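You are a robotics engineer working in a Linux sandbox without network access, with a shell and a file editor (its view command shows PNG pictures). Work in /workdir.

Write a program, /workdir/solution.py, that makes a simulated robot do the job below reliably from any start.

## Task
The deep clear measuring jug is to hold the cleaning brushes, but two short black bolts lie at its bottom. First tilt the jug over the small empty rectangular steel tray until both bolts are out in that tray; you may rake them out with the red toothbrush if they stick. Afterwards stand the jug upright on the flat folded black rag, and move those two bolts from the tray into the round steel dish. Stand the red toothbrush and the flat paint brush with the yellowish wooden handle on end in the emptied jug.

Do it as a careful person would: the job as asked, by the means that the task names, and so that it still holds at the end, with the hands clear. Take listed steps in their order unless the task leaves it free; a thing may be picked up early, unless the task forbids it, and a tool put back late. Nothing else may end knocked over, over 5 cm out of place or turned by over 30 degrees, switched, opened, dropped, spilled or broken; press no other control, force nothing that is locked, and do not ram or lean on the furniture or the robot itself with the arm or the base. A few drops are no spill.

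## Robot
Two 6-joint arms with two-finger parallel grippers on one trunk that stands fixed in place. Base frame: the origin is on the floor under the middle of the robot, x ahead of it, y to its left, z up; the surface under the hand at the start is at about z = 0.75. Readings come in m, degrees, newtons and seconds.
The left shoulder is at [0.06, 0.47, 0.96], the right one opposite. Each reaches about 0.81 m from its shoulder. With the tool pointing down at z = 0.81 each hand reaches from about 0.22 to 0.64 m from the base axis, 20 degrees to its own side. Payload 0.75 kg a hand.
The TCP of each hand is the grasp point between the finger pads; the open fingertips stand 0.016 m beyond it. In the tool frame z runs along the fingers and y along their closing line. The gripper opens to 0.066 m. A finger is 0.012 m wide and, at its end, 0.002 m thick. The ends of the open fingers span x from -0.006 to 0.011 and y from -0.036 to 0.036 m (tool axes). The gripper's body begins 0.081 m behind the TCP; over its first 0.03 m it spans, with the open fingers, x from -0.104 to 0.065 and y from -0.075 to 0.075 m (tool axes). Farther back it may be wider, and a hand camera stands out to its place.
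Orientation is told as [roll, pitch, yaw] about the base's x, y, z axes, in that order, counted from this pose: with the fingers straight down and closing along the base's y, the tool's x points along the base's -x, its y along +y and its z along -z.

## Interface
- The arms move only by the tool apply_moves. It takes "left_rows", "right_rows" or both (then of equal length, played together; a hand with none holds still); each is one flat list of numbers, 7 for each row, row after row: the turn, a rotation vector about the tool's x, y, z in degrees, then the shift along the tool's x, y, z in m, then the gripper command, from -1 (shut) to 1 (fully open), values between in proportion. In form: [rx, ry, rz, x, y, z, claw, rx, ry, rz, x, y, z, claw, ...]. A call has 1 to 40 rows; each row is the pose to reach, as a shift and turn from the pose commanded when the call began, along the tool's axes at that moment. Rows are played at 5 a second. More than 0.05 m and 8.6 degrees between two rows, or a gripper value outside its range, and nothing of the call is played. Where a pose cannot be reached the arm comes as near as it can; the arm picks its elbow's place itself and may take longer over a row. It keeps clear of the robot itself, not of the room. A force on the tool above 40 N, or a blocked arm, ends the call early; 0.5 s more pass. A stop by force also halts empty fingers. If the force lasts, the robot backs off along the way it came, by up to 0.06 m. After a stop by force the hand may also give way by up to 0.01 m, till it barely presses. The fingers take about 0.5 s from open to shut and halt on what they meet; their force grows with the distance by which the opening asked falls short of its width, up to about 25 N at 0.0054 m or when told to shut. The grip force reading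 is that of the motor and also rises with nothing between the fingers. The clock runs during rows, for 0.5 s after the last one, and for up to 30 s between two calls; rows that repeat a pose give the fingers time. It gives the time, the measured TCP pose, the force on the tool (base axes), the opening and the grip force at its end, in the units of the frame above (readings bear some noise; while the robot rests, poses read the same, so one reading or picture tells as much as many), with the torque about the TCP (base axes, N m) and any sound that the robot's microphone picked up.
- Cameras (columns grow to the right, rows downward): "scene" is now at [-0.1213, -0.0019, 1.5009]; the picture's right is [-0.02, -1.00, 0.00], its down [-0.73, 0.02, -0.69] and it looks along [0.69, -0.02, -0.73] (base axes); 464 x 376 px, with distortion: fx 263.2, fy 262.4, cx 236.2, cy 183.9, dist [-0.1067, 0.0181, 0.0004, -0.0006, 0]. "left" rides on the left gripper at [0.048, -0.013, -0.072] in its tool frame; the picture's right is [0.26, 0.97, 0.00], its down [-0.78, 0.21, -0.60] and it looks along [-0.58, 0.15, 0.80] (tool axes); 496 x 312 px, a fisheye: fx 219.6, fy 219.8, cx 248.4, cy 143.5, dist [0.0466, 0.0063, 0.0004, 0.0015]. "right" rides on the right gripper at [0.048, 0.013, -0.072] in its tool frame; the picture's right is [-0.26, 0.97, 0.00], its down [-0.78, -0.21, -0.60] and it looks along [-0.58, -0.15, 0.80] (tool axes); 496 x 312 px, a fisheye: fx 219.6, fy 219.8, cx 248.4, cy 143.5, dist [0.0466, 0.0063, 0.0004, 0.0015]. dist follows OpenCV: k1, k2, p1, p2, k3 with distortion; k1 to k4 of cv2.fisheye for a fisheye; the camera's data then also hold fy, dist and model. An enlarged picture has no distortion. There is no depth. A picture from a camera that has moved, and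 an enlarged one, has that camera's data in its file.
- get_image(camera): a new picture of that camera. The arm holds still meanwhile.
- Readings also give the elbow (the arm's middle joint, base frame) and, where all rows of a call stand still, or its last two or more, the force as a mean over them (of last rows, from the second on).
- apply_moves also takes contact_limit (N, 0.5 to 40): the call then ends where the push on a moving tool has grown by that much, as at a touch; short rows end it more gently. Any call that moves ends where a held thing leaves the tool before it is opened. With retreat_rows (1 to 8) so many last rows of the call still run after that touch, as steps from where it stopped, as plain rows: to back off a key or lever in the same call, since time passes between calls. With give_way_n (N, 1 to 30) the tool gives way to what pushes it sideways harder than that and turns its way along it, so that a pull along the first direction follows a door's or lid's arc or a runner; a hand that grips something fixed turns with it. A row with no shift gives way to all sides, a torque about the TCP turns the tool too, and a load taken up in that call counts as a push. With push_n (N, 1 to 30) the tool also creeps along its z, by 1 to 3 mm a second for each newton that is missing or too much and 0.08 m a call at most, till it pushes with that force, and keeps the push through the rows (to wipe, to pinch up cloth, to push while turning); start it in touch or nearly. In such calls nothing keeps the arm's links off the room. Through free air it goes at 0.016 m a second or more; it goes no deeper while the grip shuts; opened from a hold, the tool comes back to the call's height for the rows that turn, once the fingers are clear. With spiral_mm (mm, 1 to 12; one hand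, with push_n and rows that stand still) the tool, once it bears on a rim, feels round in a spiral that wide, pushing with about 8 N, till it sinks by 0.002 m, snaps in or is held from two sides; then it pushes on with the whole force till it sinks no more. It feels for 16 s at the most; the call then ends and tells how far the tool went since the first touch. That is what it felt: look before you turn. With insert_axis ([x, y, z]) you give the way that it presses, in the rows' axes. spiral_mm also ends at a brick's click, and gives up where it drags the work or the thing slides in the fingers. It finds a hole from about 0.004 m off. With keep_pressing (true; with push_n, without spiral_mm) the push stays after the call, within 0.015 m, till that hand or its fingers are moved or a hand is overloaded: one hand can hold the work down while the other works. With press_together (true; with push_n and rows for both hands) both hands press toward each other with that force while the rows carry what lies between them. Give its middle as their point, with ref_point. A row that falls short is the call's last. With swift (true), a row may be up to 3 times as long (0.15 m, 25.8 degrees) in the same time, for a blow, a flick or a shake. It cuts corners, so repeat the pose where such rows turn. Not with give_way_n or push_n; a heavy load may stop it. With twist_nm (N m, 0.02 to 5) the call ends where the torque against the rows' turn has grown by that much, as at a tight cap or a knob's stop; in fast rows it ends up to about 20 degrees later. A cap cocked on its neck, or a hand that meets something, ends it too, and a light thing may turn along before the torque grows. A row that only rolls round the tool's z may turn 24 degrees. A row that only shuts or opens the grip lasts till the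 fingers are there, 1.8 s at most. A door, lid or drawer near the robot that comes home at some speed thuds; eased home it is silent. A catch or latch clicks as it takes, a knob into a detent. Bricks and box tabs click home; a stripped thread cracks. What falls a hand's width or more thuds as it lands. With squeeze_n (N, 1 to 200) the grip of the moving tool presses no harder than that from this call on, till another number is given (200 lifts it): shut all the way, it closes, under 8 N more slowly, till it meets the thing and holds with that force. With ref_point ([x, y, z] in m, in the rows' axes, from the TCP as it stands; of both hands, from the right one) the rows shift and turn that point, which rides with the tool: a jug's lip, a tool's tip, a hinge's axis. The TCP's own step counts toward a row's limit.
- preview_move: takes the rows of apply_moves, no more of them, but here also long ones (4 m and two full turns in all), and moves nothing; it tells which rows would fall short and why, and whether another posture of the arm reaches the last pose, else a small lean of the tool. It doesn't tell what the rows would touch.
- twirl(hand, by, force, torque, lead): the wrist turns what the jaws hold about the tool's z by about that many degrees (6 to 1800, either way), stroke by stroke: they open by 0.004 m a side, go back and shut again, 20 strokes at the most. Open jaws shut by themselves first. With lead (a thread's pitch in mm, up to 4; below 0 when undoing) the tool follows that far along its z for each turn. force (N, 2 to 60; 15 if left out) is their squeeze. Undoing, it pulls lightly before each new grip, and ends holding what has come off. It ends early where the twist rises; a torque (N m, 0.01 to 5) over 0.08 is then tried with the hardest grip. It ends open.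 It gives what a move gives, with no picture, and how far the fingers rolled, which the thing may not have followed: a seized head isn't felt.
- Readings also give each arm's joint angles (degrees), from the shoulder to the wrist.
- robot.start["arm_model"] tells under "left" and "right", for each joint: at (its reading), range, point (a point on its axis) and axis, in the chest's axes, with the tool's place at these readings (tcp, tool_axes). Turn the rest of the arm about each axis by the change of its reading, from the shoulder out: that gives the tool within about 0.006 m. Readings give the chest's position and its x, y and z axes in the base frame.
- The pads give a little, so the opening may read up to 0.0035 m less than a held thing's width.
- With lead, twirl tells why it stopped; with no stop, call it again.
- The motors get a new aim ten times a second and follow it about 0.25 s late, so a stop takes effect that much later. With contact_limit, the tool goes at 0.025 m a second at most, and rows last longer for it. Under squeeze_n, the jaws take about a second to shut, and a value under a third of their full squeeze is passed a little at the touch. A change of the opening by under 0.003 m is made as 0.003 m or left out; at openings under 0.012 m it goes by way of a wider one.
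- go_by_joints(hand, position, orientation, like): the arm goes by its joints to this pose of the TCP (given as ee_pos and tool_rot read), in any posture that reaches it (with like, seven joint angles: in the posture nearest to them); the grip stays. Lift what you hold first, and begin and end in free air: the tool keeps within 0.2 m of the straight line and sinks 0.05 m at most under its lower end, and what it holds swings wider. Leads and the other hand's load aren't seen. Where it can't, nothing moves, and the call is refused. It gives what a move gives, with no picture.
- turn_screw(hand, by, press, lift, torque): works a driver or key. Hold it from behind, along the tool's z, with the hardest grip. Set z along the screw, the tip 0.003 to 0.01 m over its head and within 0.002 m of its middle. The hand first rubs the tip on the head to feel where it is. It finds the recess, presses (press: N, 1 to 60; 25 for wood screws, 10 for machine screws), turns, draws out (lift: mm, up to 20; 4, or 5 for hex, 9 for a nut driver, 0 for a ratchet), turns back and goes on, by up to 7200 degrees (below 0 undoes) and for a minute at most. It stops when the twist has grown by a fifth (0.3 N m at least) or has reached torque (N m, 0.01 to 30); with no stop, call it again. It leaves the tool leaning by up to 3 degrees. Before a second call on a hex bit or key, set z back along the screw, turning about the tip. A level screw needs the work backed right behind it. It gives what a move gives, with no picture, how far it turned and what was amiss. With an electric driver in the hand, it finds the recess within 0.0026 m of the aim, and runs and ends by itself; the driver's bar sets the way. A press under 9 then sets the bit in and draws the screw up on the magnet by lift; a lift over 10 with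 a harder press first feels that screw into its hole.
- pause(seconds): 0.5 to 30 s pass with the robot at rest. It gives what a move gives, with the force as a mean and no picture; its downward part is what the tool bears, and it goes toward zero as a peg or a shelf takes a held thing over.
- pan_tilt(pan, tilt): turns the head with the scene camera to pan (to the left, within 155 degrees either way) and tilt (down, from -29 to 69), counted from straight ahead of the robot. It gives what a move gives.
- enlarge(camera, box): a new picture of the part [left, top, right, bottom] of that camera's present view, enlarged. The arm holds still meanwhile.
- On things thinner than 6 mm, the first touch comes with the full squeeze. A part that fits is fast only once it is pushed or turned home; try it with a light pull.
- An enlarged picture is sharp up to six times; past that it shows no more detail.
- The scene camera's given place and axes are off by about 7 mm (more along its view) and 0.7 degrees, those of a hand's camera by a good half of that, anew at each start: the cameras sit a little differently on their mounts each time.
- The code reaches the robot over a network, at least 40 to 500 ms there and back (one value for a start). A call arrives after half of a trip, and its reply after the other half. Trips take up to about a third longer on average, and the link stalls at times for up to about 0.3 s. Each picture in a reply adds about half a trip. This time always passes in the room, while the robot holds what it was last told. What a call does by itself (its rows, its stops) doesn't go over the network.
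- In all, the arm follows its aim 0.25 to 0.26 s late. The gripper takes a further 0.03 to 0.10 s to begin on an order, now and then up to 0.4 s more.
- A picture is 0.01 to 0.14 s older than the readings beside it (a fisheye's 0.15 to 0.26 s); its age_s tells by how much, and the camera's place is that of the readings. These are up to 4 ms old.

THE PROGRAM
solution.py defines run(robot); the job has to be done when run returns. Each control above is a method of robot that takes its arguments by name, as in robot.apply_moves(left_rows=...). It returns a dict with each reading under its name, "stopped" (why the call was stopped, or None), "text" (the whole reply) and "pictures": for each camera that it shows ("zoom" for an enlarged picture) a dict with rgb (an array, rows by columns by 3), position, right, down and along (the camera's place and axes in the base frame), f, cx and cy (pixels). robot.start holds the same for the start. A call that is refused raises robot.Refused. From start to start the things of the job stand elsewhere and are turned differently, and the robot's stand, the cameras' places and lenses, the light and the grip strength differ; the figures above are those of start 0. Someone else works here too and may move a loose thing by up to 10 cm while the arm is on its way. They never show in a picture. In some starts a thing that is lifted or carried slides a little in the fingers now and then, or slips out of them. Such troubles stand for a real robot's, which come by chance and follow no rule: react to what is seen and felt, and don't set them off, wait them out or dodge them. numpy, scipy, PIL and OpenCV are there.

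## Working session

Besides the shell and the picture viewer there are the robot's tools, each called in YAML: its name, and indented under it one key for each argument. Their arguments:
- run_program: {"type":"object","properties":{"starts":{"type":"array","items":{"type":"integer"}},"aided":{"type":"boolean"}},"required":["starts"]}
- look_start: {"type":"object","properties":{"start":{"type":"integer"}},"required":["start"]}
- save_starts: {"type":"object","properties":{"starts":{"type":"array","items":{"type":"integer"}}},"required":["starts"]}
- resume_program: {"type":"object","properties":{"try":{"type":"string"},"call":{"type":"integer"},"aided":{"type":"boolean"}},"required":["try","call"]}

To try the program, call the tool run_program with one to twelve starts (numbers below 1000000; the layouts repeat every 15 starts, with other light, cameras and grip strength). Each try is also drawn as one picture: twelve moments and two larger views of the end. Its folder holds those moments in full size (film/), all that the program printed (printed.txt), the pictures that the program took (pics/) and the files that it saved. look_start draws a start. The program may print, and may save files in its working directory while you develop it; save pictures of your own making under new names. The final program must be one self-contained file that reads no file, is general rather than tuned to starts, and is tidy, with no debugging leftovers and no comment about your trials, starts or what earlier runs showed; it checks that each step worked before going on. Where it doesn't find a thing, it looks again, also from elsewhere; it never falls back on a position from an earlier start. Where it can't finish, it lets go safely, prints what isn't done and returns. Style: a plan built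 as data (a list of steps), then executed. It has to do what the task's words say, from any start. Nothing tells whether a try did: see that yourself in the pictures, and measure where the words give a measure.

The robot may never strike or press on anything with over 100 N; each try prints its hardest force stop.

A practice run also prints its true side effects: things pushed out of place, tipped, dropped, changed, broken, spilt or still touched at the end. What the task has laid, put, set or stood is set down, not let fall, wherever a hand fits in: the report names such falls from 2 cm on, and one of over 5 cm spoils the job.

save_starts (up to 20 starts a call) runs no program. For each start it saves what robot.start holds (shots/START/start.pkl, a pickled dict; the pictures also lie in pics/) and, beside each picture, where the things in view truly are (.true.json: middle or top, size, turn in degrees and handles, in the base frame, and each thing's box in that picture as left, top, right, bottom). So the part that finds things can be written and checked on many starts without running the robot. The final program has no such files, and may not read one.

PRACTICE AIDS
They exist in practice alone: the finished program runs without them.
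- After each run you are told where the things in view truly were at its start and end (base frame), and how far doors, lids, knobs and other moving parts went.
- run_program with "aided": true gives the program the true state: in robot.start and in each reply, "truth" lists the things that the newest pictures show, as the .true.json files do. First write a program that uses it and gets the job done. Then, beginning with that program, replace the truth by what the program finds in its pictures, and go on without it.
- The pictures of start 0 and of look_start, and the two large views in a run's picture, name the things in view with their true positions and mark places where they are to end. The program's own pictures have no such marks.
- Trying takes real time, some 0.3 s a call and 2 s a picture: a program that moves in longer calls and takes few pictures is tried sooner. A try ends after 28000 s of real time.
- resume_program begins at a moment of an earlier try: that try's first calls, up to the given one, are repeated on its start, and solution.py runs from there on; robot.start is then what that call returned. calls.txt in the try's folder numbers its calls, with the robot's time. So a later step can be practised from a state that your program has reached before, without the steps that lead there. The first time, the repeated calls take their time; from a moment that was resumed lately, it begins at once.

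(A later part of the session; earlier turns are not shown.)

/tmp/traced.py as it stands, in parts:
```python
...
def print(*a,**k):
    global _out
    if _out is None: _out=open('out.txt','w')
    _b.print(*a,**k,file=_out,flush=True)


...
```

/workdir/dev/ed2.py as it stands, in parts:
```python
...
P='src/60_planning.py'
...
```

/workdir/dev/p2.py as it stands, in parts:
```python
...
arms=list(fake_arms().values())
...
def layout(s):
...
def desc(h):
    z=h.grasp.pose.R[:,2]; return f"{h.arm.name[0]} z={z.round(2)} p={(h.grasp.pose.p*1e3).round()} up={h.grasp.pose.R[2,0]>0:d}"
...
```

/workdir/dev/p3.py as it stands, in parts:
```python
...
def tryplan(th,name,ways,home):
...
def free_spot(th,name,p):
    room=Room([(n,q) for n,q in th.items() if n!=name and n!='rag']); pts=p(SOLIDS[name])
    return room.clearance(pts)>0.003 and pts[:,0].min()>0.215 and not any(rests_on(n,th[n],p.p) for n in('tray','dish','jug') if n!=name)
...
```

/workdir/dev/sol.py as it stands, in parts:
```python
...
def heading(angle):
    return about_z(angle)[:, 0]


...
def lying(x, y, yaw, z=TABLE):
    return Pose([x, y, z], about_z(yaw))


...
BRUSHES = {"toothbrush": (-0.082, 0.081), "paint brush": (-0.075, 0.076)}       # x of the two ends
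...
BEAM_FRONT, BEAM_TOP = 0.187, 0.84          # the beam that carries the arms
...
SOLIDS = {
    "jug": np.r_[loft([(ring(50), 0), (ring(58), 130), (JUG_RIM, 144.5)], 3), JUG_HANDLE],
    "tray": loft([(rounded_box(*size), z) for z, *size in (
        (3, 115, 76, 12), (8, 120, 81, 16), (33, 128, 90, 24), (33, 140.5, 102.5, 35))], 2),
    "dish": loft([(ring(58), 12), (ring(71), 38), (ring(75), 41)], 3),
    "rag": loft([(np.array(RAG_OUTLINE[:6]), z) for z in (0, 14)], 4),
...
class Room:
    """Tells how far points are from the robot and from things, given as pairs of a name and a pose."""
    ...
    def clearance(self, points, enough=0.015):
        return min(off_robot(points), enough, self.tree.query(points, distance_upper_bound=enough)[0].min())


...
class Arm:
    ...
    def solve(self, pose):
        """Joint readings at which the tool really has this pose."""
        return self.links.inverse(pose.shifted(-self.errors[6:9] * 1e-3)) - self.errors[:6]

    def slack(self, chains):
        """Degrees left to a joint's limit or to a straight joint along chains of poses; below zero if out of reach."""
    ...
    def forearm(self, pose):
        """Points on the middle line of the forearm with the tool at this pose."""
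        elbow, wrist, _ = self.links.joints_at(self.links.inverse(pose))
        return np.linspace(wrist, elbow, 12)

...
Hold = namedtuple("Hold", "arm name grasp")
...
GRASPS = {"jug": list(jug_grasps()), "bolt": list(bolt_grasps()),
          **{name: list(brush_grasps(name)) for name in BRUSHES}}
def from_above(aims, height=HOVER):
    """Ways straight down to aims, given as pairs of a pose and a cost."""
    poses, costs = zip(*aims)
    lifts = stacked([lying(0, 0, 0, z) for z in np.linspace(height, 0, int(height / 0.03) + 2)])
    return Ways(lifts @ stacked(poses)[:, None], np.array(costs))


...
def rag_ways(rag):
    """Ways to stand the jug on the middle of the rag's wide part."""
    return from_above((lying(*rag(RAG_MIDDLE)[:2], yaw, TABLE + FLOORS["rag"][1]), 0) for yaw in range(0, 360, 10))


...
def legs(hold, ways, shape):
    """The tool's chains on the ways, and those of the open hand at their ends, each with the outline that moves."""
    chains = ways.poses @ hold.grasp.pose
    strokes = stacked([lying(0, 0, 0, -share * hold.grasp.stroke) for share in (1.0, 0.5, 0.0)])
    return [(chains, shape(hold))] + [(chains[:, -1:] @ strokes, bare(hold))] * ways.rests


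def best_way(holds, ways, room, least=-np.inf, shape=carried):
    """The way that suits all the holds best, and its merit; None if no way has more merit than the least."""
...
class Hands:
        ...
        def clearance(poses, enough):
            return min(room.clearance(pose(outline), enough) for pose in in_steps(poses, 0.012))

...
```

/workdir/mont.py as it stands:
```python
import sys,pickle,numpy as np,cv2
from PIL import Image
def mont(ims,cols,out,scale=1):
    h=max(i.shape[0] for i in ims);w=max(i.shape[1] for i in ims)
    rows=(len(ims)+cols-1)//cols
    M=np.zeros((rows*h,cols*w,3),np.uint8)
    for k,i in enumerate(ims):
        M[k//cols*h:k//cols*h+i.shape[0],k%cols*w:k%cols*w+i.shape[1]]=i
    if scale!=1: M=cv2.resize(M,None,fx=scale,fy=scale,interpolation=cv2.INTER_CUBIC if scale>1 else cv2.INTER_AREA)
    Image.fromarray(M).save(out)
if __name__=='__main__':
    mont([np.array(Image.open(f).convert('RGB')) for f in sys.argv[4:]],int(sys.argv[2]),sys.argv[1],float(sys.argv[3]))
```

View /workdir/v/a.png

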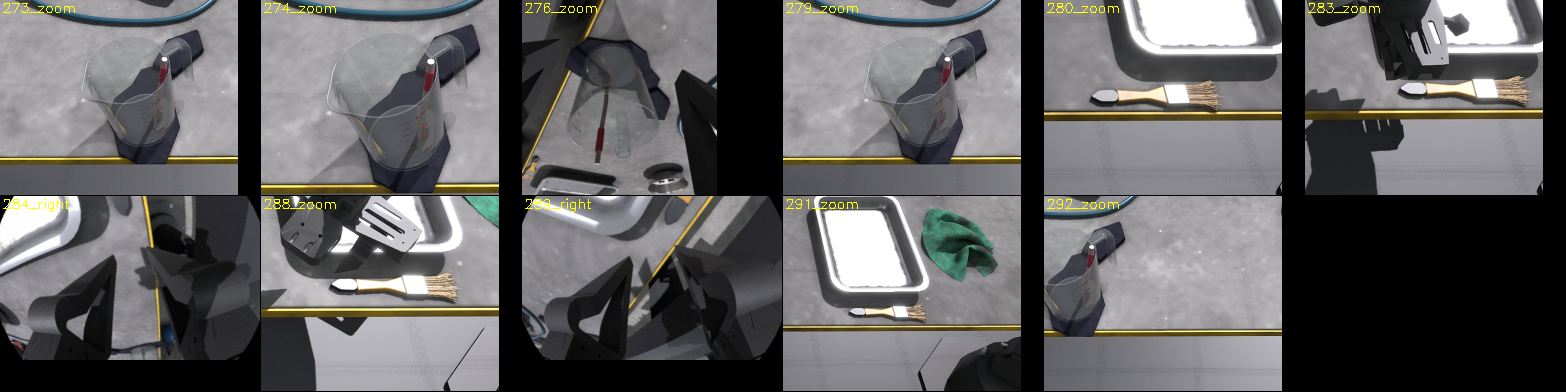

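```bash
cd /workdir && python3 -c "
import cv2,numpy as np
a=[cv2.imread('runs/045_start323/pics/'+f) for f in ('284_right.png','289_right.png')]
cv2.imwrite('v/a.png',cv2.resize(np.hstack(a),None,fx=1.5,fy=1.5))
"; cat runs/045_start323/pics/289_right.json; cat src/20_views.py; cat src/25_things.py
```

```text
{"position": [0.2972, -0.3316, 0.8844], "right": [-0.8676, -0.4928, 0.0676], "down": [-0.3352, 0.6797, 0.6525], "along": [-0.3675, 0.5434, -0.7548], "f": 219.6, "cx": 248.4, "cy": 143.5, "fy": 219.8, "dist": [0.0466, 0.0063, 0.0004, 0.0015], "model": "fisheye", "age_s": 0.215}# ---------------------------------------------------------------- pictures

class Grid:
    """A level raster: rows run along x, columns along y."""

    def __init__(self, bounds, step):
        self.step = step
        self.xs = np.arange(bounds[0], bounds[1], step)
        self.ys = np.arange(bounds[2], bounds[3], step)
        self.shape = (len(self.xs), len(self.ys))

    @classmethod
    def around(cls, centre, radius, step):
        return cls((centre[0] - radius, centre[0] + radius, centre[1] - radius, centre[1] + radius), step)

    def points(self, z):
        x, y = np.meshgrid(self.xs, self.ys, indexing="ij")
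        return np.stack([x, y, np.full_like(x, z)], -1)

    def place(self, row, column):
        return np.stack([self.xs[0] + row * self.step, self.ys[0] + column * self.step], -1)


class View:
    """A picture with the pose of its camera; `free` marks the pixels that show the room."""

    def __init__(self, picture, pose=None):
        self.picture = picture
        self.rgb = np.ascontiguousarray(picture["rgb"])
        axes = np.array([picture[k] for k in ("right", "down", "along")], float).T
        self.pose = pose or Pose(picture["position"], Rotation.from_matrix(axes).as_matrix())
        self.focal = np.array([picture["f"], picture.get("fy", picture["f"])], float)
        self.centre = np.array([picture["cx"], picture["cy"]], float)
        self.lens = picture.get("model")
        self.free = np.zeros(self.rgb.shape[:2], np.uint8)
        self.free[2:-2, 2:-2] = 1
        if self.lens == "fisheye":
            v, u = np.indices(self.free.shape)
            self.free[np.hypot(u - self.centre[0], v - self.centre[1]) > 0.48 * self.free.shape[1]] = 0

    @property
    def log_grey(self):
        return np.log(self.rgb.mean(2, dtype=np.float32) + 8)

    def colours(self):
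        """Brightness, redness, the yellow of wood, and edges; not a number where the room is hidden."""
        red, green, blue = np.moveaxis(np.log(self.rgb.astype(np.float32) + 12), -1, 0)
        grey = (red + green + blue) / 3
        yellow = green - blue - np.median((green - blue)[self.free > 0])
        wood = np.minimum(np.minimum(yellow, 0.3), 1.1 - yellow)
        edges = np.log(blur(np.hypot(*np.gradient(blur(grey, 0.7))), 1.0) + 0.008)
        colours = np.dstack([grey, blur(red - green, 0.7), blur(wood, 0.8), edges])
        colours[self.free == 0] = np.nan
        return colours

    def project(self, points):
        x, y, z = np.moveaxis((np.asarray(points, float) - self.pose.p) @ self.pose.R, -1, 0)
        if self.lens == "fisheye":
            r = np.hypot(x, y) + 1e-12
            t = np.arctan2(r, z)
            gain = t * np.polyval([*self.picture["dist"][::-1], 1.0], t * t) / r
            u, v = gain * x, gain * y
        else:
            u, v = x / np.maximum(z, 1e-3), y / np.maximum(z, 1e-3)
            if self.lens:
                k1, k2, p1, p2, k3 = self.picture["dist"]
                r2 = u * u + v * v
                gain = np.polyval([k3, k2, k1, 1.0], r2)
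                u, v = (u * gain + 2 * p1 * u * v + p2 * (r2 + 2 * u * u),
                        v * gain + 2 * p2 * u * v + p1 * (r2 + 2 * v * v))
        return np.stack([u, v], -1) * self.focal + self.centre

    def hide(self, points):
        """Marks the pixels behind a convex body as unknown."""
        ahead = points[(points - self.pose.p) @ self.pose.R[:, 2] > 0.01]
        if len(ahead) > 2:
            hull = cv2.convexHull(np.clip(self.project(ahead), -9000, 9000).astype(np.int32))
            cv2.fillConvexPoly(self.free, hull, 0)
            cv2.polylines(self.free, [hull], True, 0, 5)

    def without(self, points):
        view = View(self.picture, self.pose)
        view.free = self.free.copy()
        view.hide(points)
        return view

    def shows(self, points):
        return pick_pixels(self.free, self.project(points), cv2.INTER_NEAREST) > 0

    def flatten(self, image, grid, z):
        """The image as seen from above on the level z, and where that is known."""
        pixels = self.project(grid.points(z))
        return pick_pixels(image, pixels), pick_pixels(self.free, pixels, cv2.INTER_NEAREST)

    def box(self, points):
        """The part of this picture that holds the points, or None if they lie outside it."""
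        pixels = self.project(points).reshape(-1, 2)
        size = np.array(self.free.shape[::-1])
        low, high = np.clip(pixels.min(0), 0, size - 1), np.clip(pixels.max(0), 0, size - 1)
        return [int(v) for v in (*low, *np.ceil(high))] if (high - low).min() > 8 else None


def pick_pixels(image, pixels, how=cv2.INTER_LINEAR, border=0):
    """Values of an image at an array of pixel positions."""
    shape = pixels.shape[:-1]
    flat = np.clip(pixels, -1e4, 1e4).astype(np.float32).reshape(-1, shape[-1] if shape else 1, 2)
    return cv2.remap(image, flat, None, how, borderValue=(border,) * 4).reshape(shape + image.shape[2:])


def blur(image, sigma):
    return cv2.GaussianBlur(image, (0, 0), sigma)


def blur_within(image, mask, sigma):
    return blur(image * mask, sigma) / (blur(mask, sigma) + 1e-6)


def disc(radius):
    return cv2.getStructuringElement(cv2.MORPH_ELLIPSE, (2 * radius + 1, 2 * radius + 1))


def meet_level(origin, rays, z=TABLE):
    return origin + rays * ((z - origin[2]) / rays[..., 2])[..., None]


def mosaic(views, step=0.001):
    """Joins views from one place into one that looks straight down on the bench."""
    grid, eye = Grid((BENCH[0], BENCH[1] + 0.1, *BENCH[2:]), step), views[0].pose.p
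    total, weight = 0.0, 1e-6
    for view in views:
        inside = view.flatten(cv2.distanceTransform(view.free, cv2.DIST_L2, 3), grid, TABLE)[0][..., None]
        total, weight = total + inside * view.flatten(view.rgb, grid, TABLE)[0], weight + inside
    joined = View(dict(rgb=(total / weight).astype(np.uint8), position=eye, right=[0, 1, 0], down=[1, 0, 0],
                       along=-UP, f=(eye[2] - TABLE) / step, cx=(eye[1] - grid.ys[0]) / step,
                       cy=(eye[0] - grid.xs[0]) / step))
    joined.free &= weight[..., 0] > 1
    return joined


# ---------------------------------------------------------------- what the things look like

# Each probe compares a colour measure at one point of a thing with that at two points beside it.
Probes = namedtuple("Probes", "points tint full weight")
BRIGHT, RED, WOOD, EDGE, DARK, PALE = range(6)
TINTS = np.r_[np.eye(4), -np.eye(4)[[BRIGHT, WOOD]]].astype(np.float32)


def probes(here, sides, z, tint, full, weight):
    """Probes at points given in mm, with the offsets of their two neighbours."""
    here = np.array(here, float)
    flat = np.stack([here, here + sides[0], here + sides[1]], 1)
    ones = np.ones(len(here))
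    return Probes(np.dstack([flat, z * np.ones(flat.shape[:2])]) * 1e-3, (ones * tint).astype(int),
                  ones * full, ones * weight / len(here))


def loop_probes(corners, count, offsets, *rest):
    """Probes round an anticlockwise outline; the three offsets count outward from it."""
    closed = np.array([*corners, corners[0]], float)
    marks = np.r_[0, np.cumsum(np.linalg.norm(np.diff(closed, axis=0), axis=1))]
    at = (np.arange(count) + 0.5) * marks[-1] / count
    here, ahead, behind = (np.stack([np.interp(at + d, marks, c) for c in closed.T], 1) for d in (0, 1, -1))
    out = unit(ahead - behind)[:, ::-1] * [1, -1]
    return probes(here + offsets[0] * out, [(o - offsets[0]) * out for o in offsets[1:]], *rest)


def bar_probes(start, end, width, *rest):
    """Probes along the x axis that look to both sides of it."""
    return probes([[x, 0] for x in np.linspace(start, end, 5)], ([0, width], [0, -width]), *rest)


def joined(*parts, share=1.0):
    whole = Probes(*(np.concatenate(field) for field in zip(*parts)))
    return whole._replace(weight=share * whole.weight / whole.weight.sum())


def ring(radius, count=72):
    angles = np.linspace(0, 2 * np.pi, count, endpoint=False)
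    return np.reshape(radius, (-1, 1)) * np.stack([np.cos(angles), np.sin(angles)], 1)


def mirrored(*side):
    """The anticlockwise outline of a thing with this half width at each x."""
    return [(x, -y) for x, y in side] + list(side[::-1])


def rounded_box(half_x, half_y, radius):
    arc = ring(radius, 32) @ about_z(5.6)[:2, :2].T
    return arc + np.sign(arc) * [half_x - radius, half_y - radius]


# The jug's x axis points to its spout, that of a brush to its bristles, that of the rag to its wide part.
JUG_HEIGHT, JUG_FLOOR, JUG_LIP = 0.1445, 0.003, np.array([0.0702, 0.0, 0.1445])
JUG_RIM = ring(58.8 + 11.4 * np.exp(-(wrap(np.arange(0, 360, 5)) / 17.5) ** 2))
TRAY_RIM = rounded_box(140.5, 102.5, 35)
RAG_OUTLINE = ((-33, 3), (-30, 24), (-97, 53), (-137, 25), (-97, -22), (-44, -26), (-31, -44), (5, -47),
               (38, -64), (76, -58), (96, -38), (130, -13), (138, 27), (126, 63), (58, 61))
RAG_MIDDLE = np.array([0.057, 0.0, 0.0])
BRUSHES = {"toothbrush": (-0.082, 0.081), "paint brush": (-0.075, 0.076)}       # x of the two ends
BRUSH_MIDDLE = 0.0045                       # the height of a brush's middle line
# the outline and the height of what other things can rest on
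FLOORS = {"tray": (rounded_box(120, 81, 16), 0.002), "dish": (ring(58), 0.012), "rag": (RAG_OUTLINE, 0.006),
          "jug": (ring(48), JUG_FLOOR)}


def scale_probes():
    """Probes on the red strokes and figures of the jug's scale."""
    heights = np.array([19.5, 35, 51, 65.5, 80, 93.5, 107, 120])[:, None]
    strokes, figures = ((50 + 0.06 * heights) * heading(azimuth)[:2] for azimuth in (71.3, 102))
    return joined(probes(strokes, (0, 0), heights + [0, 4, -4], RED, 0.08, 1),
                  probes(strokes, (0, 6 * heading(-19)[:2]), heights + [0, 4, 0], RED, 0.08, 1),
                  probes(figures[1::2], (0, 0), heights[1::2] + [0, 8, -8], RED, 0.08, 0.5), share=1.2)


def bolt_probes(angle):
    """Probes on a bolt whose axis makes this angle with the line of sight, in the plane across that line."""
    cosine, sine = heading(angle)[:2]
    ys = np.array([0, 2, 3.5, 3.6, 5, 5.8])
    shank, head = (cosine * np.sqrt(np.maximum(radius ** 2 - ys ** 2, 0)) for radius in (3.5, 5.8))
    tip = np.minimum(6.5 * sine - head, np.where(ys <= 3.5, -11.5 * sine - shank, np.inf))
    outline = mirrored(*zip(tip, ys), *zip((11.5 * sine + head)[::-1], ys[::-1]))
    return joined(loop_probes(outline, 40, (-1.2, 1.2, 2.0), 0, DARK, 0.4, 4),
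                  bar_probes(-9 * sine, 4 * sine, 8, 0, DARK, 0.6, 1),
                  bar_probes(-9 * sine, 2 * sine, 8, 0, EDGE, 0.7, 1))


BOLT_ASPECTS = np.array([bolt_probes(angle).points for angle in range(91)])
BOLT_PROBES, BOLT_PITCH, BOLT_ENOUGH = bolt_probes(90), 0.0015, 0.7
# a bolt's middle and axis as it lies on its side and as it stands on its head
BOLT_STANCES = (lying(0, 0, 0, 0.006), Pose([0, 0, 0.0115], about_y(90)))

JUG_PROBES = joined(
    loop_probes(JUG_RIM, 60, (0, -2.5, 2.5), 144.5, BRIGHT, 0.06, 2),
    loop_probes(JUG_RIM, 30, (0, -5, 5), 144.5, EDGE, 0.4, 1),
    loop_probes(ring(48), 20, (0, -3, 3), 3, BRIGHT, 0.04, 0.8),
    scale_probes())
TRAY_PROBES = joined(
    loop_probes(TRAY_RIM, 40, (-3, 4, 7), 33, BRIGHT, 0.3, 2),
    loop_probes(TRAY_RIM, 20, (-6, -15, -17), 33, BRIGHT, 0.3, 1))
DISH_PROBES = joined(
    loop_probes(ring(73.5), 48, (0, -8, 7), 40, EDGE, 0.5, 4),
    loop_probes(ring(35), 12, (0, 60, 60), 12, BRIGHT, 0.3, 1))
RAG_PROBES = loop_probes(RAG_OUTLINE, 50, (-5, 7, 7), 6, DARK, 0.5, 1)
TOOTHBRUSH_PROBES = joined(
    bar_probes(-60, -30, 10, 7, RED, 0.35, 2),                                                  # the red grip
    loop_probes(mirrored((-64, 5.3), (-26, 5.3)), 16, (-1.5, 2, 2), 6, RED, 0.6, 2),
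    bar_probes(-15, 45, 9, 7, RED, 0.07, 1),                                                    # the pale neck
    bar_probes(-15, 45, 8, 7, BRIGHT, 0.2, 1),
    bar_probes(-15, 45, 4.5, 7, RED, 0.1, 0.7),
    probes([[46, 0]], ([16, 0], [26, 0]), 7, BRIGHT, 0.3, 0.5))                                 # the dark head
PAINT_BRUSH_PROBES = joined(
    bar_probes(-36, -4, 10.5, 7, WOOD, 0.12, 0.7),                                              # the handle
    bar_probes(46, 66, 22, 7, WOOD, 0.12, 0.7),                                                 # the bristles
    loop_probes(mirrored((-45, 8), (-8, 5.5), (13, 12.5)), 28, (-1.5, 2, 2), 7, WOOD, 0.2, 4),
    loop_probes(mirrored((-45, 8), (-8, 5.5), (13, 12.5), (39, 13)), 20, (-1.5, 2, 2), 7, BRIGHT, 0.3, 1.5),
    bar_probes(19, 36, 17, 8, BRIGHT, 0.3, 1),                                                  # the ferrule
    probes([[18, 5], [18, -5], [34, 6], [34, -6]], ([-24, 0], [28, 0]), 9, PALE, 0.1, 2),
    probes([[-51, 0], [-58, 0], [-65, 0]], ([25, 0], [25, 0]), 8, PALE, 0.12, 1),               # the ends of the wood
    probes([[-41, 3], [-41, -3], [9, 6], [9, -6]], [[[-8, 0]] * 2 + [[8, 0]] * 2] * 2, 9, WOOD, 0.12, 2))

# probes, the yaws worth trying, the step of the search and the least score of a find
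Kind = namedtuple("Kind", "probes yaws step enough")
KINDS = {"jug": Kind(JUG_PROBES, np.arange(0, 360, 24), 0.0015, 0.23),
         "tray": Kind(TRAY_PROBES, np.arange(-88, 90, 4), 0.003, 0.62),
         "dish": Kind(DISH_PROBES, np.zeros(1), 0.0015, 0.5),
         "rag": Kind(RAG_PROBES, np.arange(0, 360, 6), 0.004, 0.6),
         "toothbrush": Kind(TOOTHBRUSH_PROBES, np.arange(0, 360, 5), 0.002, 0.56),
         "paint brush": Kind(PAINT_BRUSH_PROBES, np.arange(0, 360, 5), 0.002, 0.56)}
STANDING_ENOUGH, HELD_ENOUGH = 0.45, 0.35   # the least scores of a brush in the jug and in the fingers


# ---------------------------------------------------------------- finding them

Bolt = namedtuple("Bolt", "score pose stance")


def vote(samples, full):
    """What probes say from their three samples in a view, up to one; not a number where they are hidden."""
    return np.maximum(np.tanh((samples[0] - np.maximum(samples[1], samples[2])) / full), -0.3)


def votes(view, model, places, axes):
    points = model.points.reshape(-1, 3 * len(model.tint), 3) @ np.swapaxes(axes, 1, 2) + places[:, None]
    colours = pick_pixels(view.colours, view.project(points), border=np.nan).reshape(len(places), -1, 3, 4)
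    return vote(np.einsum("pnkc,nc->kpn", colours, TINTS[model.tint]), model.full)


def likeness(views, model, places, axes):
    """The sum of what speaks for a thing at each of many poses."""
    return sum(np.nan_to_num(votes(view, model, places, axes)) @ model.weight for view in views)


def rating(views, model, pose, least_share=0.7):
    """How well the best view shows a thing at the pose, up to one. A part of it may be hidden."""
    cast = [votes(view, model, pose.p[None], pose.R[None])[0] for view in views]
    return max(np.nan_to_num(said) @ model.weight / max(np.isfinite(said) @ model.weight, least_share) for said in cast)


def share_seen(views, model, pose):
    return max(view.shows(pose(model.points)).all(1) @ model.weight for view in views)


def refine(score, pose, shift, swing, about=np.zeros(3), first=1000, caution=0.0):
    """The pose nearby with the best score, a function of places and axes.

    Shift and swing give the doubt along and about the pose's own axes, in m and degrees. Caution is
    what a change by that much has to gain.
    """
    chance = np.random.default_rng(0)
    free = np.r_[shift, swing] > 0
    doubt = np.r_[shift, swing][free]
    middle, spread = np.zeros(free.sum()), np.diag(doubt ** 2)

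    def placed(changes):
        full = np.zeros((len(changes), 6))
        full[:, free] = changes
        turns = Rotation.from_rotvec(full[:, 3:], degrees=True).as_matrix()
        return pose(full[:, :3] + about - turns @ about), pose.R @ turns

    best = middle[None]
    for share in (1, 2, 3, 4, 4, 4):
        changes = np.r_[best, chance.multivariate_normal(middle, spread, first // share)]
        best = changes[np.argsort(caution * ((changes / doubt) ** 2).sum(1) - score(*placed(changes)))[:12]]
        middle, spread = best.mean(0), 1.5 * np.cov(best.T) + 0.05 * spread
    return Pose(*placed(best[:1]))[0]


def score_map(views, kind, grid, z, yaws):
    """For each cell of the grid the best likeness of an upright thing there."""
    level = np.ptp(kind.probes.points[..., 2], axis=1) == 0
    model, step = Probes(*(field[level] for field in kind.probes)), grid.step
    edge = int(np.abs(model.points[..., :2]).max() * 1.5 / step) + 1
    wide = Grid((grid.xs[0] - edge * step, grid.xs[-1] + (edge + 0.5) * step,
                 grid.ys[0] - edge * step, grid.ys[-1] + (edge + 0.5) * step), step)
    keys = list(zip(model.points[:, 0, 2], model.tint))
    flats = [{(up, tint): pick_pixels(view.colours @ TINTS[tint], view.project(wide.points(z + up)), border=np.nan)
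              for up, tint in set(keys)} for view in views]
    rows, columns = grid.shape
    best = np.full(grid.shape, -1.0, np.float32)
    for yaw in yaws:
        cells = np.round((model.points @ about_z(yaw).T)[..., :2] / step).astype(int) + edge
        total = np.zeros(grid.shape, np.float32)
        for flat, (key, three, full, weight) in itertools.product(flats, zip(keys, cells, model.full, model.weight)):
            said = vote([flat[key][i:i + rows, j:j + columns] for i, j in three], np.float32(full))
            total += np.float32(weight) * np.where(said == said, said, 0)
        best = np.maximum(best, total)
    return best


def peaks(scores, count, apart):
    """Row and column of the highest scores that lie more than so many cells apart."""
    scores = scores.copy()
    for _ in range(count):
        row, column = np.unravel_index(scores.argmax(), scores.shape)
        scores[max(row - apart, 0):row + apart + 1, max(column - apart, 0):column + apart + 1] = -1.0
        yield row, column


def search(views, name, grid, z=TABLE, yaw=0.0, swing=180.0, count=3):
    """The likeliest pose of an upright thing within the grid and within the swing from a yaw."""
    kind = KINDS[name]
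    scores = score_map(views, kind, grid, z, yaw + kind.yaws[np.abs(wrap(kind.yaws)) <= swing])
    has_yaw = len(kind.yaws) > 1
    turns = np.array([about_z(yaw + by) for by in (np.arange(-swing, swing, 2) if has_yaw else [0])])
    score, found = functools.partial(likeness, views, kind.probes), []
    for row, column in peaks(scores, count, 4):
        place = at_height(grid.place(row, column), z)
        axes = turns[score(np.tile(place, (len(turns), 1)), turns).argmax()]
        found.append(refine(score, Pose(place, axes), (grid.step, grid.step, 0), (0, 0, 2.5 * has_yaw)))
    found = stacked(found)
    return found[score(found.p, found.R).argmax()]


def bolt_likeness(view, stance, places, axes):
    """How well the view shows a bolt in this stance at each of many poses, up to one."""
    bolts = Pose(places, axes) @ stance
    sight, axis = unit(bolts.p - view.pose.p), bolts.R[..., 0]
    across = unit(np.cross(sight, axis))
    angles = np.round(np.degrees(np.arccos(np.minimum(np.abs((sight * axis).sum(1)), 1)))).astype(int)
    model = BOLT_PROBES._replace(points=BOLT_ASPECTS[angles])
    return likeness([view], model, bolts.p, np.stack([np.cross(across, sight), across, sight], -1))


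def thread_seen(view, bolt):
    """Up to one if the shank shows the stripes of a thread, which a shadow or a stain lacks."""
    along = np.arange(-0.0105, 0.0045, 0.00025)
    lines = np.linspace(-0.002, 0.002, 5)[:, None, None] * unit(np.cross(bolt.p - view.pose.p, bolt.R[:, 0]))
    grey = pick_pixels(view.log_grey, view.project(bolt.p + along[:, None] * bolt.R[:, 0] + lines))
    stripes = (grey - cv2.blur(grey, (9, 1))) * np.hanning(len(along))
    waves = np.exp(2j * np.pi * along[:, None] / (BOLT_PITCH * np.array([1.0, 0.8, 1.3])))
    strength = 4 * np.abs(stripes @ waves).mean(0) / len(along)
    return math.tanh(max(0.0, strength[0] - strength[1:].mean()) / 0.012)


def dark_spots(view, grid, z):
    """How much darker than their surroundings patches of a bolt's width are; zero where that is unknown."""
    grey, known = view.flatten(view.log_grey, grid, z + 0.006)
    grey = blur(np.where(known > 0, grey, np.float32(0)), 0.0007 / grid.step)
    return blur(known * cv2.morphologyEx(grey, cv2.MORPH_BLACKHAT, disc(round(0.009 / grid.step))), 0.002 / grid.step)


def fit_bolt(view, place, stance):
    """The bolt in this stance that fits the view best near the place."""
    score = functools.partial(bolt_likeness, view, stance)
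    shifts, yaws = np.arange(-0.009, 0.01, 0.002), range(0, 360, 15) if stance.tilt < 1 else [0]
    places = place + [[dx, dy, 0.0] for dx in shifts for dy in shifts]
    tries = Pose(np.repeat(places, len(yaws), 0), np.tile([about_z(yaw) for yaw in yaws], (len(places), 1, 1)))
    pose = refine(score, tries[score(tries.p, tries.R).argmax()], (0.001, 0.001, 0), (0, 0, 8), first=200)
    return Bolt(score(pose.p[None], pose.R[None])[0] + 0.35 * thread_seen(view, pose @ stance), pose, stance)


def bolts_apart(*pair):
    one, other = ((bolt.pose @ bolt.stance)(np.linspace([-0.008, 0, 0], [0.009, 0, 0], 9)) for bolt in pair)
    return np.linalg.norm(one[:, None] - other, axis=-1).min() > 0.0055


def find_bolts(view, grid, z, allowed=True):
    """What may be bolts on the level z."""
    spots = dark_spots(view, grid, z) * allowed
    cells = [cell for cell in peaks(spots, 6, round(0.009 / grid.step)) if spots[cell] > 0.12]
    return [fit_bolt(view, at_height(grid.place(*cell), z), stance) for cell in cells for stance in BOLT_STANCES]


def sure_bolts(candidates):
    """The clear and distinct ones among the candidates, the clearest first."""
    bolts = []
    for bolt in sorted(candidates, key=lambda bolt: -bolt.score):
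        if bolt.score >= BOLT_ENOUGH and all(bolts_apart(bolt, other) for other in bolts):
            bolts.append(bolt)
    return bolts


def facing(view, places, axes):
    """Places and axes of brushes on these middle lines that have their upper side turned to the camera."""
    along = axes[..., 0]
    across = unit(np.cross(view.pose.p - places, along))
    up = np.cross(along, across)
    return places - BRUSH_MIDDLE * up, np.stack([along, across, up], -1)


def brush_likeness(views, name, places, axes):
    """For each view, how well it shows a brush, from whatever side, on each of many middle lines."""
    return np.array([likeness([view], KINDS[name].probes, *facing(view, places, axes)) for view in views])


def find_standing(views, name, jug):
    """The pose of a brush on its bristles in the jug that fits the views best, and how well the best one shows it."""
    scores = functools.partial(brush_likeness, views, name)
    chance, count = np.random.default_rng(0), 20000
    feet, tops = (jug(np.c_[radius * np.sqrt(chance.random((count, 1))) * unit(chance.normal(size=(count, 2))),
                            np.full(count, z)]) for radius, z in ((0.045, JUG_FLOOR), (0.075, JUG_HEIGHT)))
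    down = unit(feet - tops)
    across = unit(np.cross([1.0, 0.0, 0.0], down))
    lines = Pose(feet - BRUSHES[name][1] * down, np.stack([down, across, np.cross(down, across)], -1))
    line = lines[scores(lines.p, lines.R).sum(0).argmax()]
    line = refine(lambda *poses: scores(*poses).sum(0), line, (0.002, 0.002, 0.002), (0, 2, 2), caution=0.005)
    each = scores(line.p[None], line.R[None])
    return Pose(*facing(views[each.argmax()], line.p, line.R)), each.max()
```

View /workdir/v/a.png

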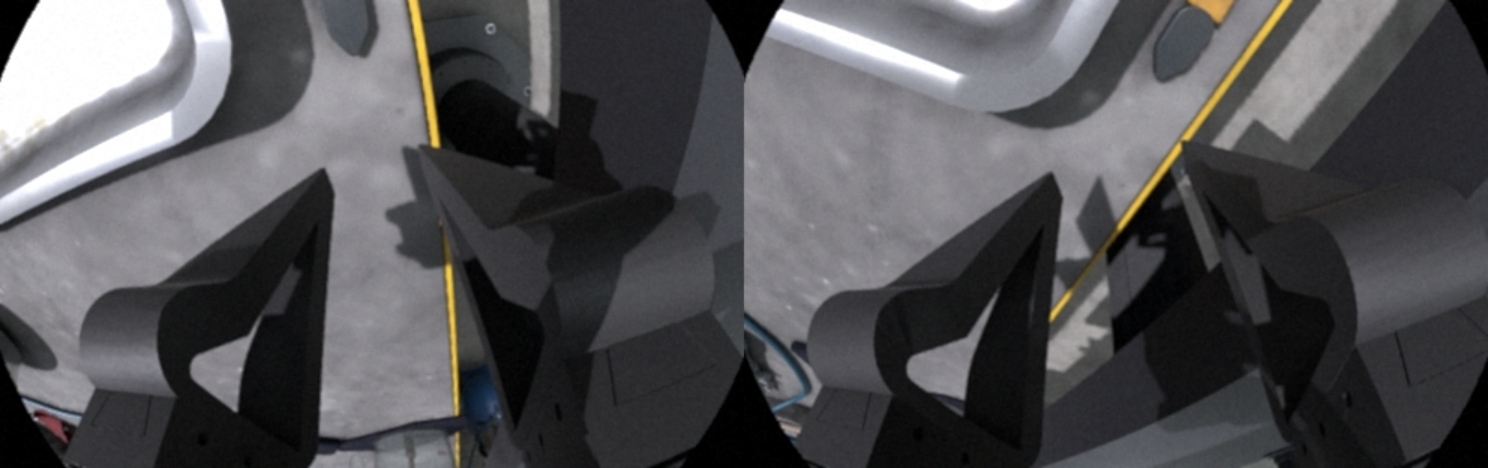

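```bash
cd /workdir/dev && export OMP_NUM_THREADS=1 OPENBLAS_NUM_THREADS=1 && cat data.py | head -60; cat > tight.py <<'EOF'
from p3 import *
import collections
th=layout(8); print({n:(p.p[:2].round(3),round(p.yaw)) for n,p in th.items()})
name='paint brush'
th[name]=lying(0.257,-0.385,-91)
room=Room([(n,p) for n,p in th.items() if n!=name])
print(arms[1].links.low,arms[1].links.high)
rows=[]
for arm in arms:
  for g in GRASPS[name]:
    h=Hold(arm,name,g); ways=from_above([(th[name],0)])
    parts=legs(h,ways,bare)
    sl=min(arm.slack(c)[0] for c,_ in parts)
    cl=min(room.clearance(p(o),0.02) for c,o in parts for p in c[0])
    fa=min(room.clearance(arm.forearm(p),0.06) for c,o in parts for p in c[0])
    rows.append((arm.name,sl,cl,fa,desc(h),arm.solve(parts[0][0][0][-1]).round()))
rows.sort(key=lambda r:-min(r[1]/4,r[2]/0.003,r[3]/0.045))
for r in rows[:25]: print(r[0],round(r[1],1),round(r[2]*1e3,1),round(r[3]*1e3),r[4],r[5])
EOF
python3 tight.py
```

```text
import sys,pickle,glob; sys.path.insert(0,'/workdir'); sys.path.insert(0,'/workdir/dev')
from sol import *
from mont import mont
np.set_printoptions(suppress=True,linewidth=200,precision=3)
SURV=['runs/007_start0']+[f'runs/008_start{s}' for s in (2,3,5,6,7,8,10,11,13)]
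def log(run): return pickle.load(open(f'/workdir/{run}/log.pkl','rb'))
def survey(run):
    L=log(run); given=View(L[0]['pic']).pose
    head=next((e['head'] for e in L if np.any(e['head'])),np.zeros(6))
    eye=adjusted(given,head)
    return [View(e['pic'],eye) for e in L[1:7]], L[0]['truth']
def view_of(e): return View(e['pic'],Pose(*e['eye']))
def up(im): return np.ascontiguousarray(im[::-1,::-1])
def rect(view,pose,ra,rb,res,grid=0.01,gain=1,A=(1,0,0),B=(0,1,0),lab=2):
    a=np.arange(ra[0],ra[1],res); b=np.arange(rb[1],rb[0],-res)
    P=pose(a[None,:,None]*np.array(A)+b[:,None,None]*np.array(B))
    im=pick_pixels(view.rgb,view.project(P),cv2.INTER_CUBIC)
    if gain!=1:
        m=np.median(im[im.sum(2)>0]); im=np.clip((im.astype(float)-m)*gain+128,0,255).astype(np.uint8)
    im=np.ascontiguousarray(im)
    if grid:
        for x in np.arange(np.ceil(ra[0]/grid),ra[1]/grid):
            px=int(round((x*grid-ra[0])/res))
            if x%lab==0: cv2.putText(im,str(int(round(x*grid*1000))),(px-8,10),0,0.35,(255,255,0))
            for y in np.arange(np.ceil(rb[0]/grid),rb[1]/grid):
                py=int(round((rb[1]-y*grid)/res)); cv2.circle(im,(px,py),1,(0,255,0) if x and y else (255,0,0),-1)
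                if y%lab==0: cv2.putText(im,str(int(round(y*grid*1000))),(0,py+4),0,0.35,(255,255,0))
    return im
def true(T,name):
    return [t for t in T if t['name']==name]
def draw(v,pts,scale=2,c=(255,0,0),im=None,r=1):
    if im is None: im=cv2.resize(v.rgb,None,fx=scale,fy=scale,interpolation=cv2.INTER_CUBIC)
    for u in v.project(pts):
        if np.abs(u).max()<5000: cv2.circle(im,tuple(np.round((u+0.5)*scale-0.5).astype(int)),r,c,-1)
    return im
def boost(v,g=2.5):
    v2=View(dict(v.picture),v.pose); m=np.median(v.rgb); v2.rgb=np.clip((v.rgb.astype(float)-m)*g+128,0,255).astype(np.uint8); return v2
def fake_arms():
    class R: reading=pickle.load(open('/workdir/shots/0/start.pkl','rb'))
    return {h:Arm(R,h) for h in HANDS}
def view_of(e):
    v=View(e['pic'],Pose(*e['eye']))
    if 'free' in e: v.free=np.unpackbits(e['free'])[:v.free.size].reshape(v.free.shape).copy()
    return v
def find_run(p): return sorted(glob.glob(f'/workdir/runs/{p}*'),key=len)[0][9:]
NAMES={'jug':'measuring jug','tray':'small steel tray','dish':'steel parts dish','rag':'folded dark rag','toothbrush':'old toothbrush','paint brush':'parts brush','bolt':'short bolt'}
def true_pose(t,n):
    c=np.array(t['centre']); y=t['yaw']
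    if n=='jug': c=c-0.015*heading(y); y+=180
    if n=='tray': y+=90
    return lying(c[0],c[1],y)
import os
def offset(run):
    """calibrated minus true, as a function of place"""
    f=f'/workdir/{run}/off.pkl'
    if not os.path.exists(f):
        v,T=survey(run); m=mosaic(v); A=[];B=[]
        for n in('tray','dish','rag'):
            t=true_pose(true(T,NAMES[n])[0],n); p=search([m],n,Grid.around(t.p,0.025,KINDS[n].step),count=1); A.append(t.p[:2]); B.append(p.p[:2])
        pickle.dump((np.array(A),np.array(B)),open(f,'wb'))
{'jug': (array([ 0.45, -0.1 ]), 90), 'tray': (array([ 0.43, -0.38]), 0), 'dish': (array([ 0.712, -0.185]), 132), 'rag': (array([0.356, 0.153]), 164), 'toothbrush': (array([ 0.289, -0.1  ]), 128), 'paint brush': (array([ 0.248, -0.297]), -89)}
[-175. -104.    2. -175. -105. -175.] [175.  70. 178. 175. 126. 175.]
right 9.2 1.6 60 r z=[ 0.  0. -1.] p=[-65.   3.  14.] up=0 [ 37.  13. 142.  -0.  24.  83.]
right 9.6 1.5 60 r z=[ 0. -0. -1.] p=[-71.   3.  14.] up=1 [ 38.  14. 142.  -0.  25.  -6.]
right 3.1 1.4 60 r z=[-0.24  0.01 -0.97] p=[-61.   3.  18.] up=1 [ 26.  11. 148.  43.  18.  30.]
right 16.1 1.2 60 r z=[ 0.   -0.14 -0.99] p=[-11.   2.  16.] up=0 [ 23.  13. 143.   6.  31. 108.]
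right 23.9 1.1 60 r z=[ 0.24  0.01 -0.97] p=[-75.   3.  18.] up=1 [ 46.  18. 134. -16.  39.  17.]
right 16.4 1.1 60 r z=[ 0.   -0.14 -0.99] p=[-20.   2.  16.] up=1 [ 25.  13. 143.   7.  31. -70.]
right 17.5 1.1 60 r z=[ 0.   -0.14 -0.99] p=[-45.   2.  17.] up=1 [ 29.  15. 140.   8.  33. -66.]
right 41.1 1.1 60 r z=[ 0.34 -0.24 -0.91] p=[-78.   3.  18.] up=1 [ 42.  26. 123.  -6.  56. -45.]
right 24.9 1.1 60 r z=[ 0.   -0.26 -0.97] p=[-11.   4.  18.] up=0 [ 20.  16. 138.   8.  40. 104.]
right 26.8 1.0 60 r z=[ 0.   -0.26 -0.97] p=[-71.   1.  19.] up=0 [  32.   19.  133.   12.   42. -112.]
right 11.2 1.0 60 r z=[-0.24 -0.11 -0.96] p=[-67.  -1.  17.] up=0 [  25.   13.  144.   37.   26. -143.]
right 27.1 1.0 60 r z=[ 0.   -0.26 -0.97] p=[-73.   4.  18.] up=1 [ 32.  19. 132.  12.  42. -67.]
right 16.3 1.0 60 r z=[ 0.   -0.14 -0.99] p=[-11.   2.  17.] up=0 [ 23.  13. 143.   6.  31. 108.]
right 10.6 1.0 60 r z=[ 0.   -0.14 -0.99] p=[-65.  -1.  17.] up=0 [ 34.  15. 138.   8.  33. 162.]
right 36.6 1.0 60 r z=[ 0.34 -0.24 -0.91] p=[-25.   3.  18.] up=1 [ 35.  22. 130. -10.  52. -49.]
right 18.9 0.9 60 r z=[ 0.   -0.14 -0.99] p=[-73.   2.  17.] up=1 [ 34.  16. 137.   8.  34. -62.]
right 18.4 0.9 60 r z=[ 0.   -0.14 -0.99] p=[-64.   2.  17.] up=0 [ 33.  16. 138.   8.  33. 117.]
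right 18.5 0.9 60 r z=[ 0.   -0.14 -0.99] p=[-71.  -1.  17.] up=0 [  35.   16.  138.    8.   34. -107.]
right 25.0 0.9 60 r z=[ 0.   -0.26 -0.97] p=[-20.   4.  17.] up=1 [ 22.  17. 138.   9.  40. -75.]
right 32.4 0.9 60 r z=[ 0.34 -0.13 -0.93] p=[-69.   2.  18.] up=0 [ 44.  23. 128. -11.  50. 143.]
right 17.2 0.8 60 r z=[ 0.   -0.14 -0.99] p=[-36.   2.  17.] up=0 [ 28.  14. 141.   7.  32. 112.]
right 23.8 0.8 60 r z=[-0.34 -0.24 -0.91] p=[-5.  3. 17.] up=1 [  5.  17. 143.  36.  39.  67.]
right 28.8 0.8 60 r z=[ 0.24 -0.11 -0.96] p=[-75.   5.  16.] up=1 [ 43.  20. 130.  -8.  44.   6.]
right 38.8 0.8 60 r z=[-0.67 -0.19 -0.72] p=[76.  2. 17.] up=1 [-28.  27. 138.  38.  55.  35.]
right 18.4 0.8 60 r z=[-0.67 -0.1  -0.74] p=[-8.  2. 17.] up=0 [ -11.   24.  147.   63.   46. -157.]
```

```bash
cd /workdir/dev && export OMP_NUM_THREADS=1 OPENBLAS_NUM_THREADS=1 && cat sol.py | head -5; cat > moved.py <<'EOF'
from p3 import *
import pickle
seed,n=int(sys.argv[1]),int(sys.argv[2])
rng=np.random.default_rng(seed); bad=[]
for s in range(seed%2,15,2):
    th=layout(s); home=th['jug'].p
    r,th['jug'],t=tryplan(th,'jug',rag_ways(th['rag']),home)
    for b in BRUSHES:
        t2=dict(th)
        if b=='paint brush': del t2['toothbrush']
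        out=''
        for k in range(n):
            for _ in range(500):
                p=lying(*(th[b].p[:2]+rng.uniform(0.04,0.10)*heading(rng.uniform(0,360))[:2]),th[b].yaw+rng.uniform(-20,20))
                if free_spot(t2,b,p): break
            t2[b]=p
            room=Room([(n_,q) for n_,q in t2.items() if n_!=b])
            ok=False
            for arm,g in itertools.product(arms,GRASPS[b]):
                if best_way([Hold(arm,b,g)],from_above([(p,0)]),room,shape=bare)[0] is not None: ok=True; break
            out+='.' if ok else 'X'
            if not ok: bad.append((s,b,dict(t2),home))
        print(s,b[:5],th[b].p[:2],round(th[b].yaw),out,flush=True)
pickle.dump(bad,open(f'/tmp/bad{seed}.pkl','wb'))
EOF
time (python3 moved.py 0 20 > /tmp/m0.txt & python3 moved.py 1 20 > /tmp/m1.txt; wait); sort -n /tmp/m0.txt /tmp/m1.txt
```

```text
"""Empty a measuring jug of two bolts, put the bolts in a dish and stand two brushes in the jug.

The program first calibrates its arms and cameras against each other on the grain of the bench.
It then finds each thing by its outline and colours, and works through a list of steps, each of
which is checked in new pictures before the next one begins.
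0 paint [ 0.27  -0.205] -125 ....................
0 tooth [ 0.34  -0.191] -90 ....................
1 paint [ 0.256 -0.165] -112 X............X......
1 tooth [0.283 0.012] 150 ....................
2 paint [ 0.28  -0.257] -90 ....................
2 tooth [ 0.34  -0.191] -90 ....................
3 paint [ 0.239 -0.225] -89 ....X..X....X.......
3 tooth [ 0.281 -0.036] -125 ....................
4 paint [ 0.279 -0.106] -155 ....................
4 tooth [0.291 0.008] 141 ....................
5 paint [ 0.276 -0.117] 176 ....................
5 tooth [0.295 0.038] 0 ....................
6 paint [ 0.276 -0.107] 90 ....................
6 tooth [ 0.34  -0.092] -90 ....................
7 paint [ 0.275 -0.1  ] -140 ....................
7 tooth [ 0.34  -0.078] -84 ....................
8 paint [ 0.248 -0.297] -89 ...XX..............X
8 tooth [ 0.289 -0.1  ] 128 ....................
9 paint [ 0.257 -0.156] -93 ....................
9 tooth [ 0.34  -0.142] -90 ......X.............
10 paint [ 0.28  -0.257] -90 ....................
10 tooth [ 0.292 -0.106] -146 ....................
11 paint [0.268 0.023] 130 ....................
11 tooth [0.34  0.009] -90 ....................
12 paint [ 0.28  -0.207] -90 ..X.................
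12 tooth [ 0.295 -0.047] 132 ....................
13 paint [ 0.28  -0.257] -90 ....................
13 tooth [ 0.292 -0.109] 166 ....................
14 paint [ 0.287 -0.087] -83 ....................
14 tooth [ 0.34  -0.091] -90 ....................
real	0m33.786s
user	1m0.437s
sys	0m0.392s
```

```bash
cd /workdir/dev && export OMP_NUM_THREADS=1 OPENBLAS_NUM_THREADS=1 && (python3 moved.py 2 80 > /tmp/m2.txt & python3 moved.py 3 80 > /tmp/m3.txt; wait); cat /tmp/m2.txt /tmp/m3.txt | tr -cd 'X' | wc -c; cat > showbad.py <<'EOF'
from p3 import *
import pickle
bad=sum((pickle.load(open(f,'rb')) for f in sys.argv[1:]),[])
tiles=[]
for k,(s,b,th,home) in enumerate(bad):
    im=np.full((200,300,3),255,np.uint8); c=th[b].p
    def px(P): return np.c_[150-(P[:,1]-c[1])*700,100-(P[:,0]-c[0])*700].astype(int)
    for n,p in th.items():
        for u in px(p(SOLIDS[n][::2])): cv2.circle(im,tuple(map(int,u)),0,(0,0,255) if n==b else (90,90,90))
    y=int(100-(BEAM_FRONT-c[0])*700); cv2.line(im,(0,y),(300,y),(255,0,0))
    cv2.putText(im,f'{k} L{s} {b[:5]} {c[0]:.3f} {c[1]:.3f}',(2,12),0,0.45,(0,100,0)); im[-1]=0; im[:,-1]=0
    tiles.append(im)
while len(tiles)%6: tiles.append(tiles[0]*0)
cv2.imwrite('/workdir/v/a.png',np.vstack([np.hstack(tiles[i:i+6]) for i in range(0,len(tiles),6)]))
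EOF
python3 showbad.py /tmp/bad[0-3].pkl
```

```text
14
```

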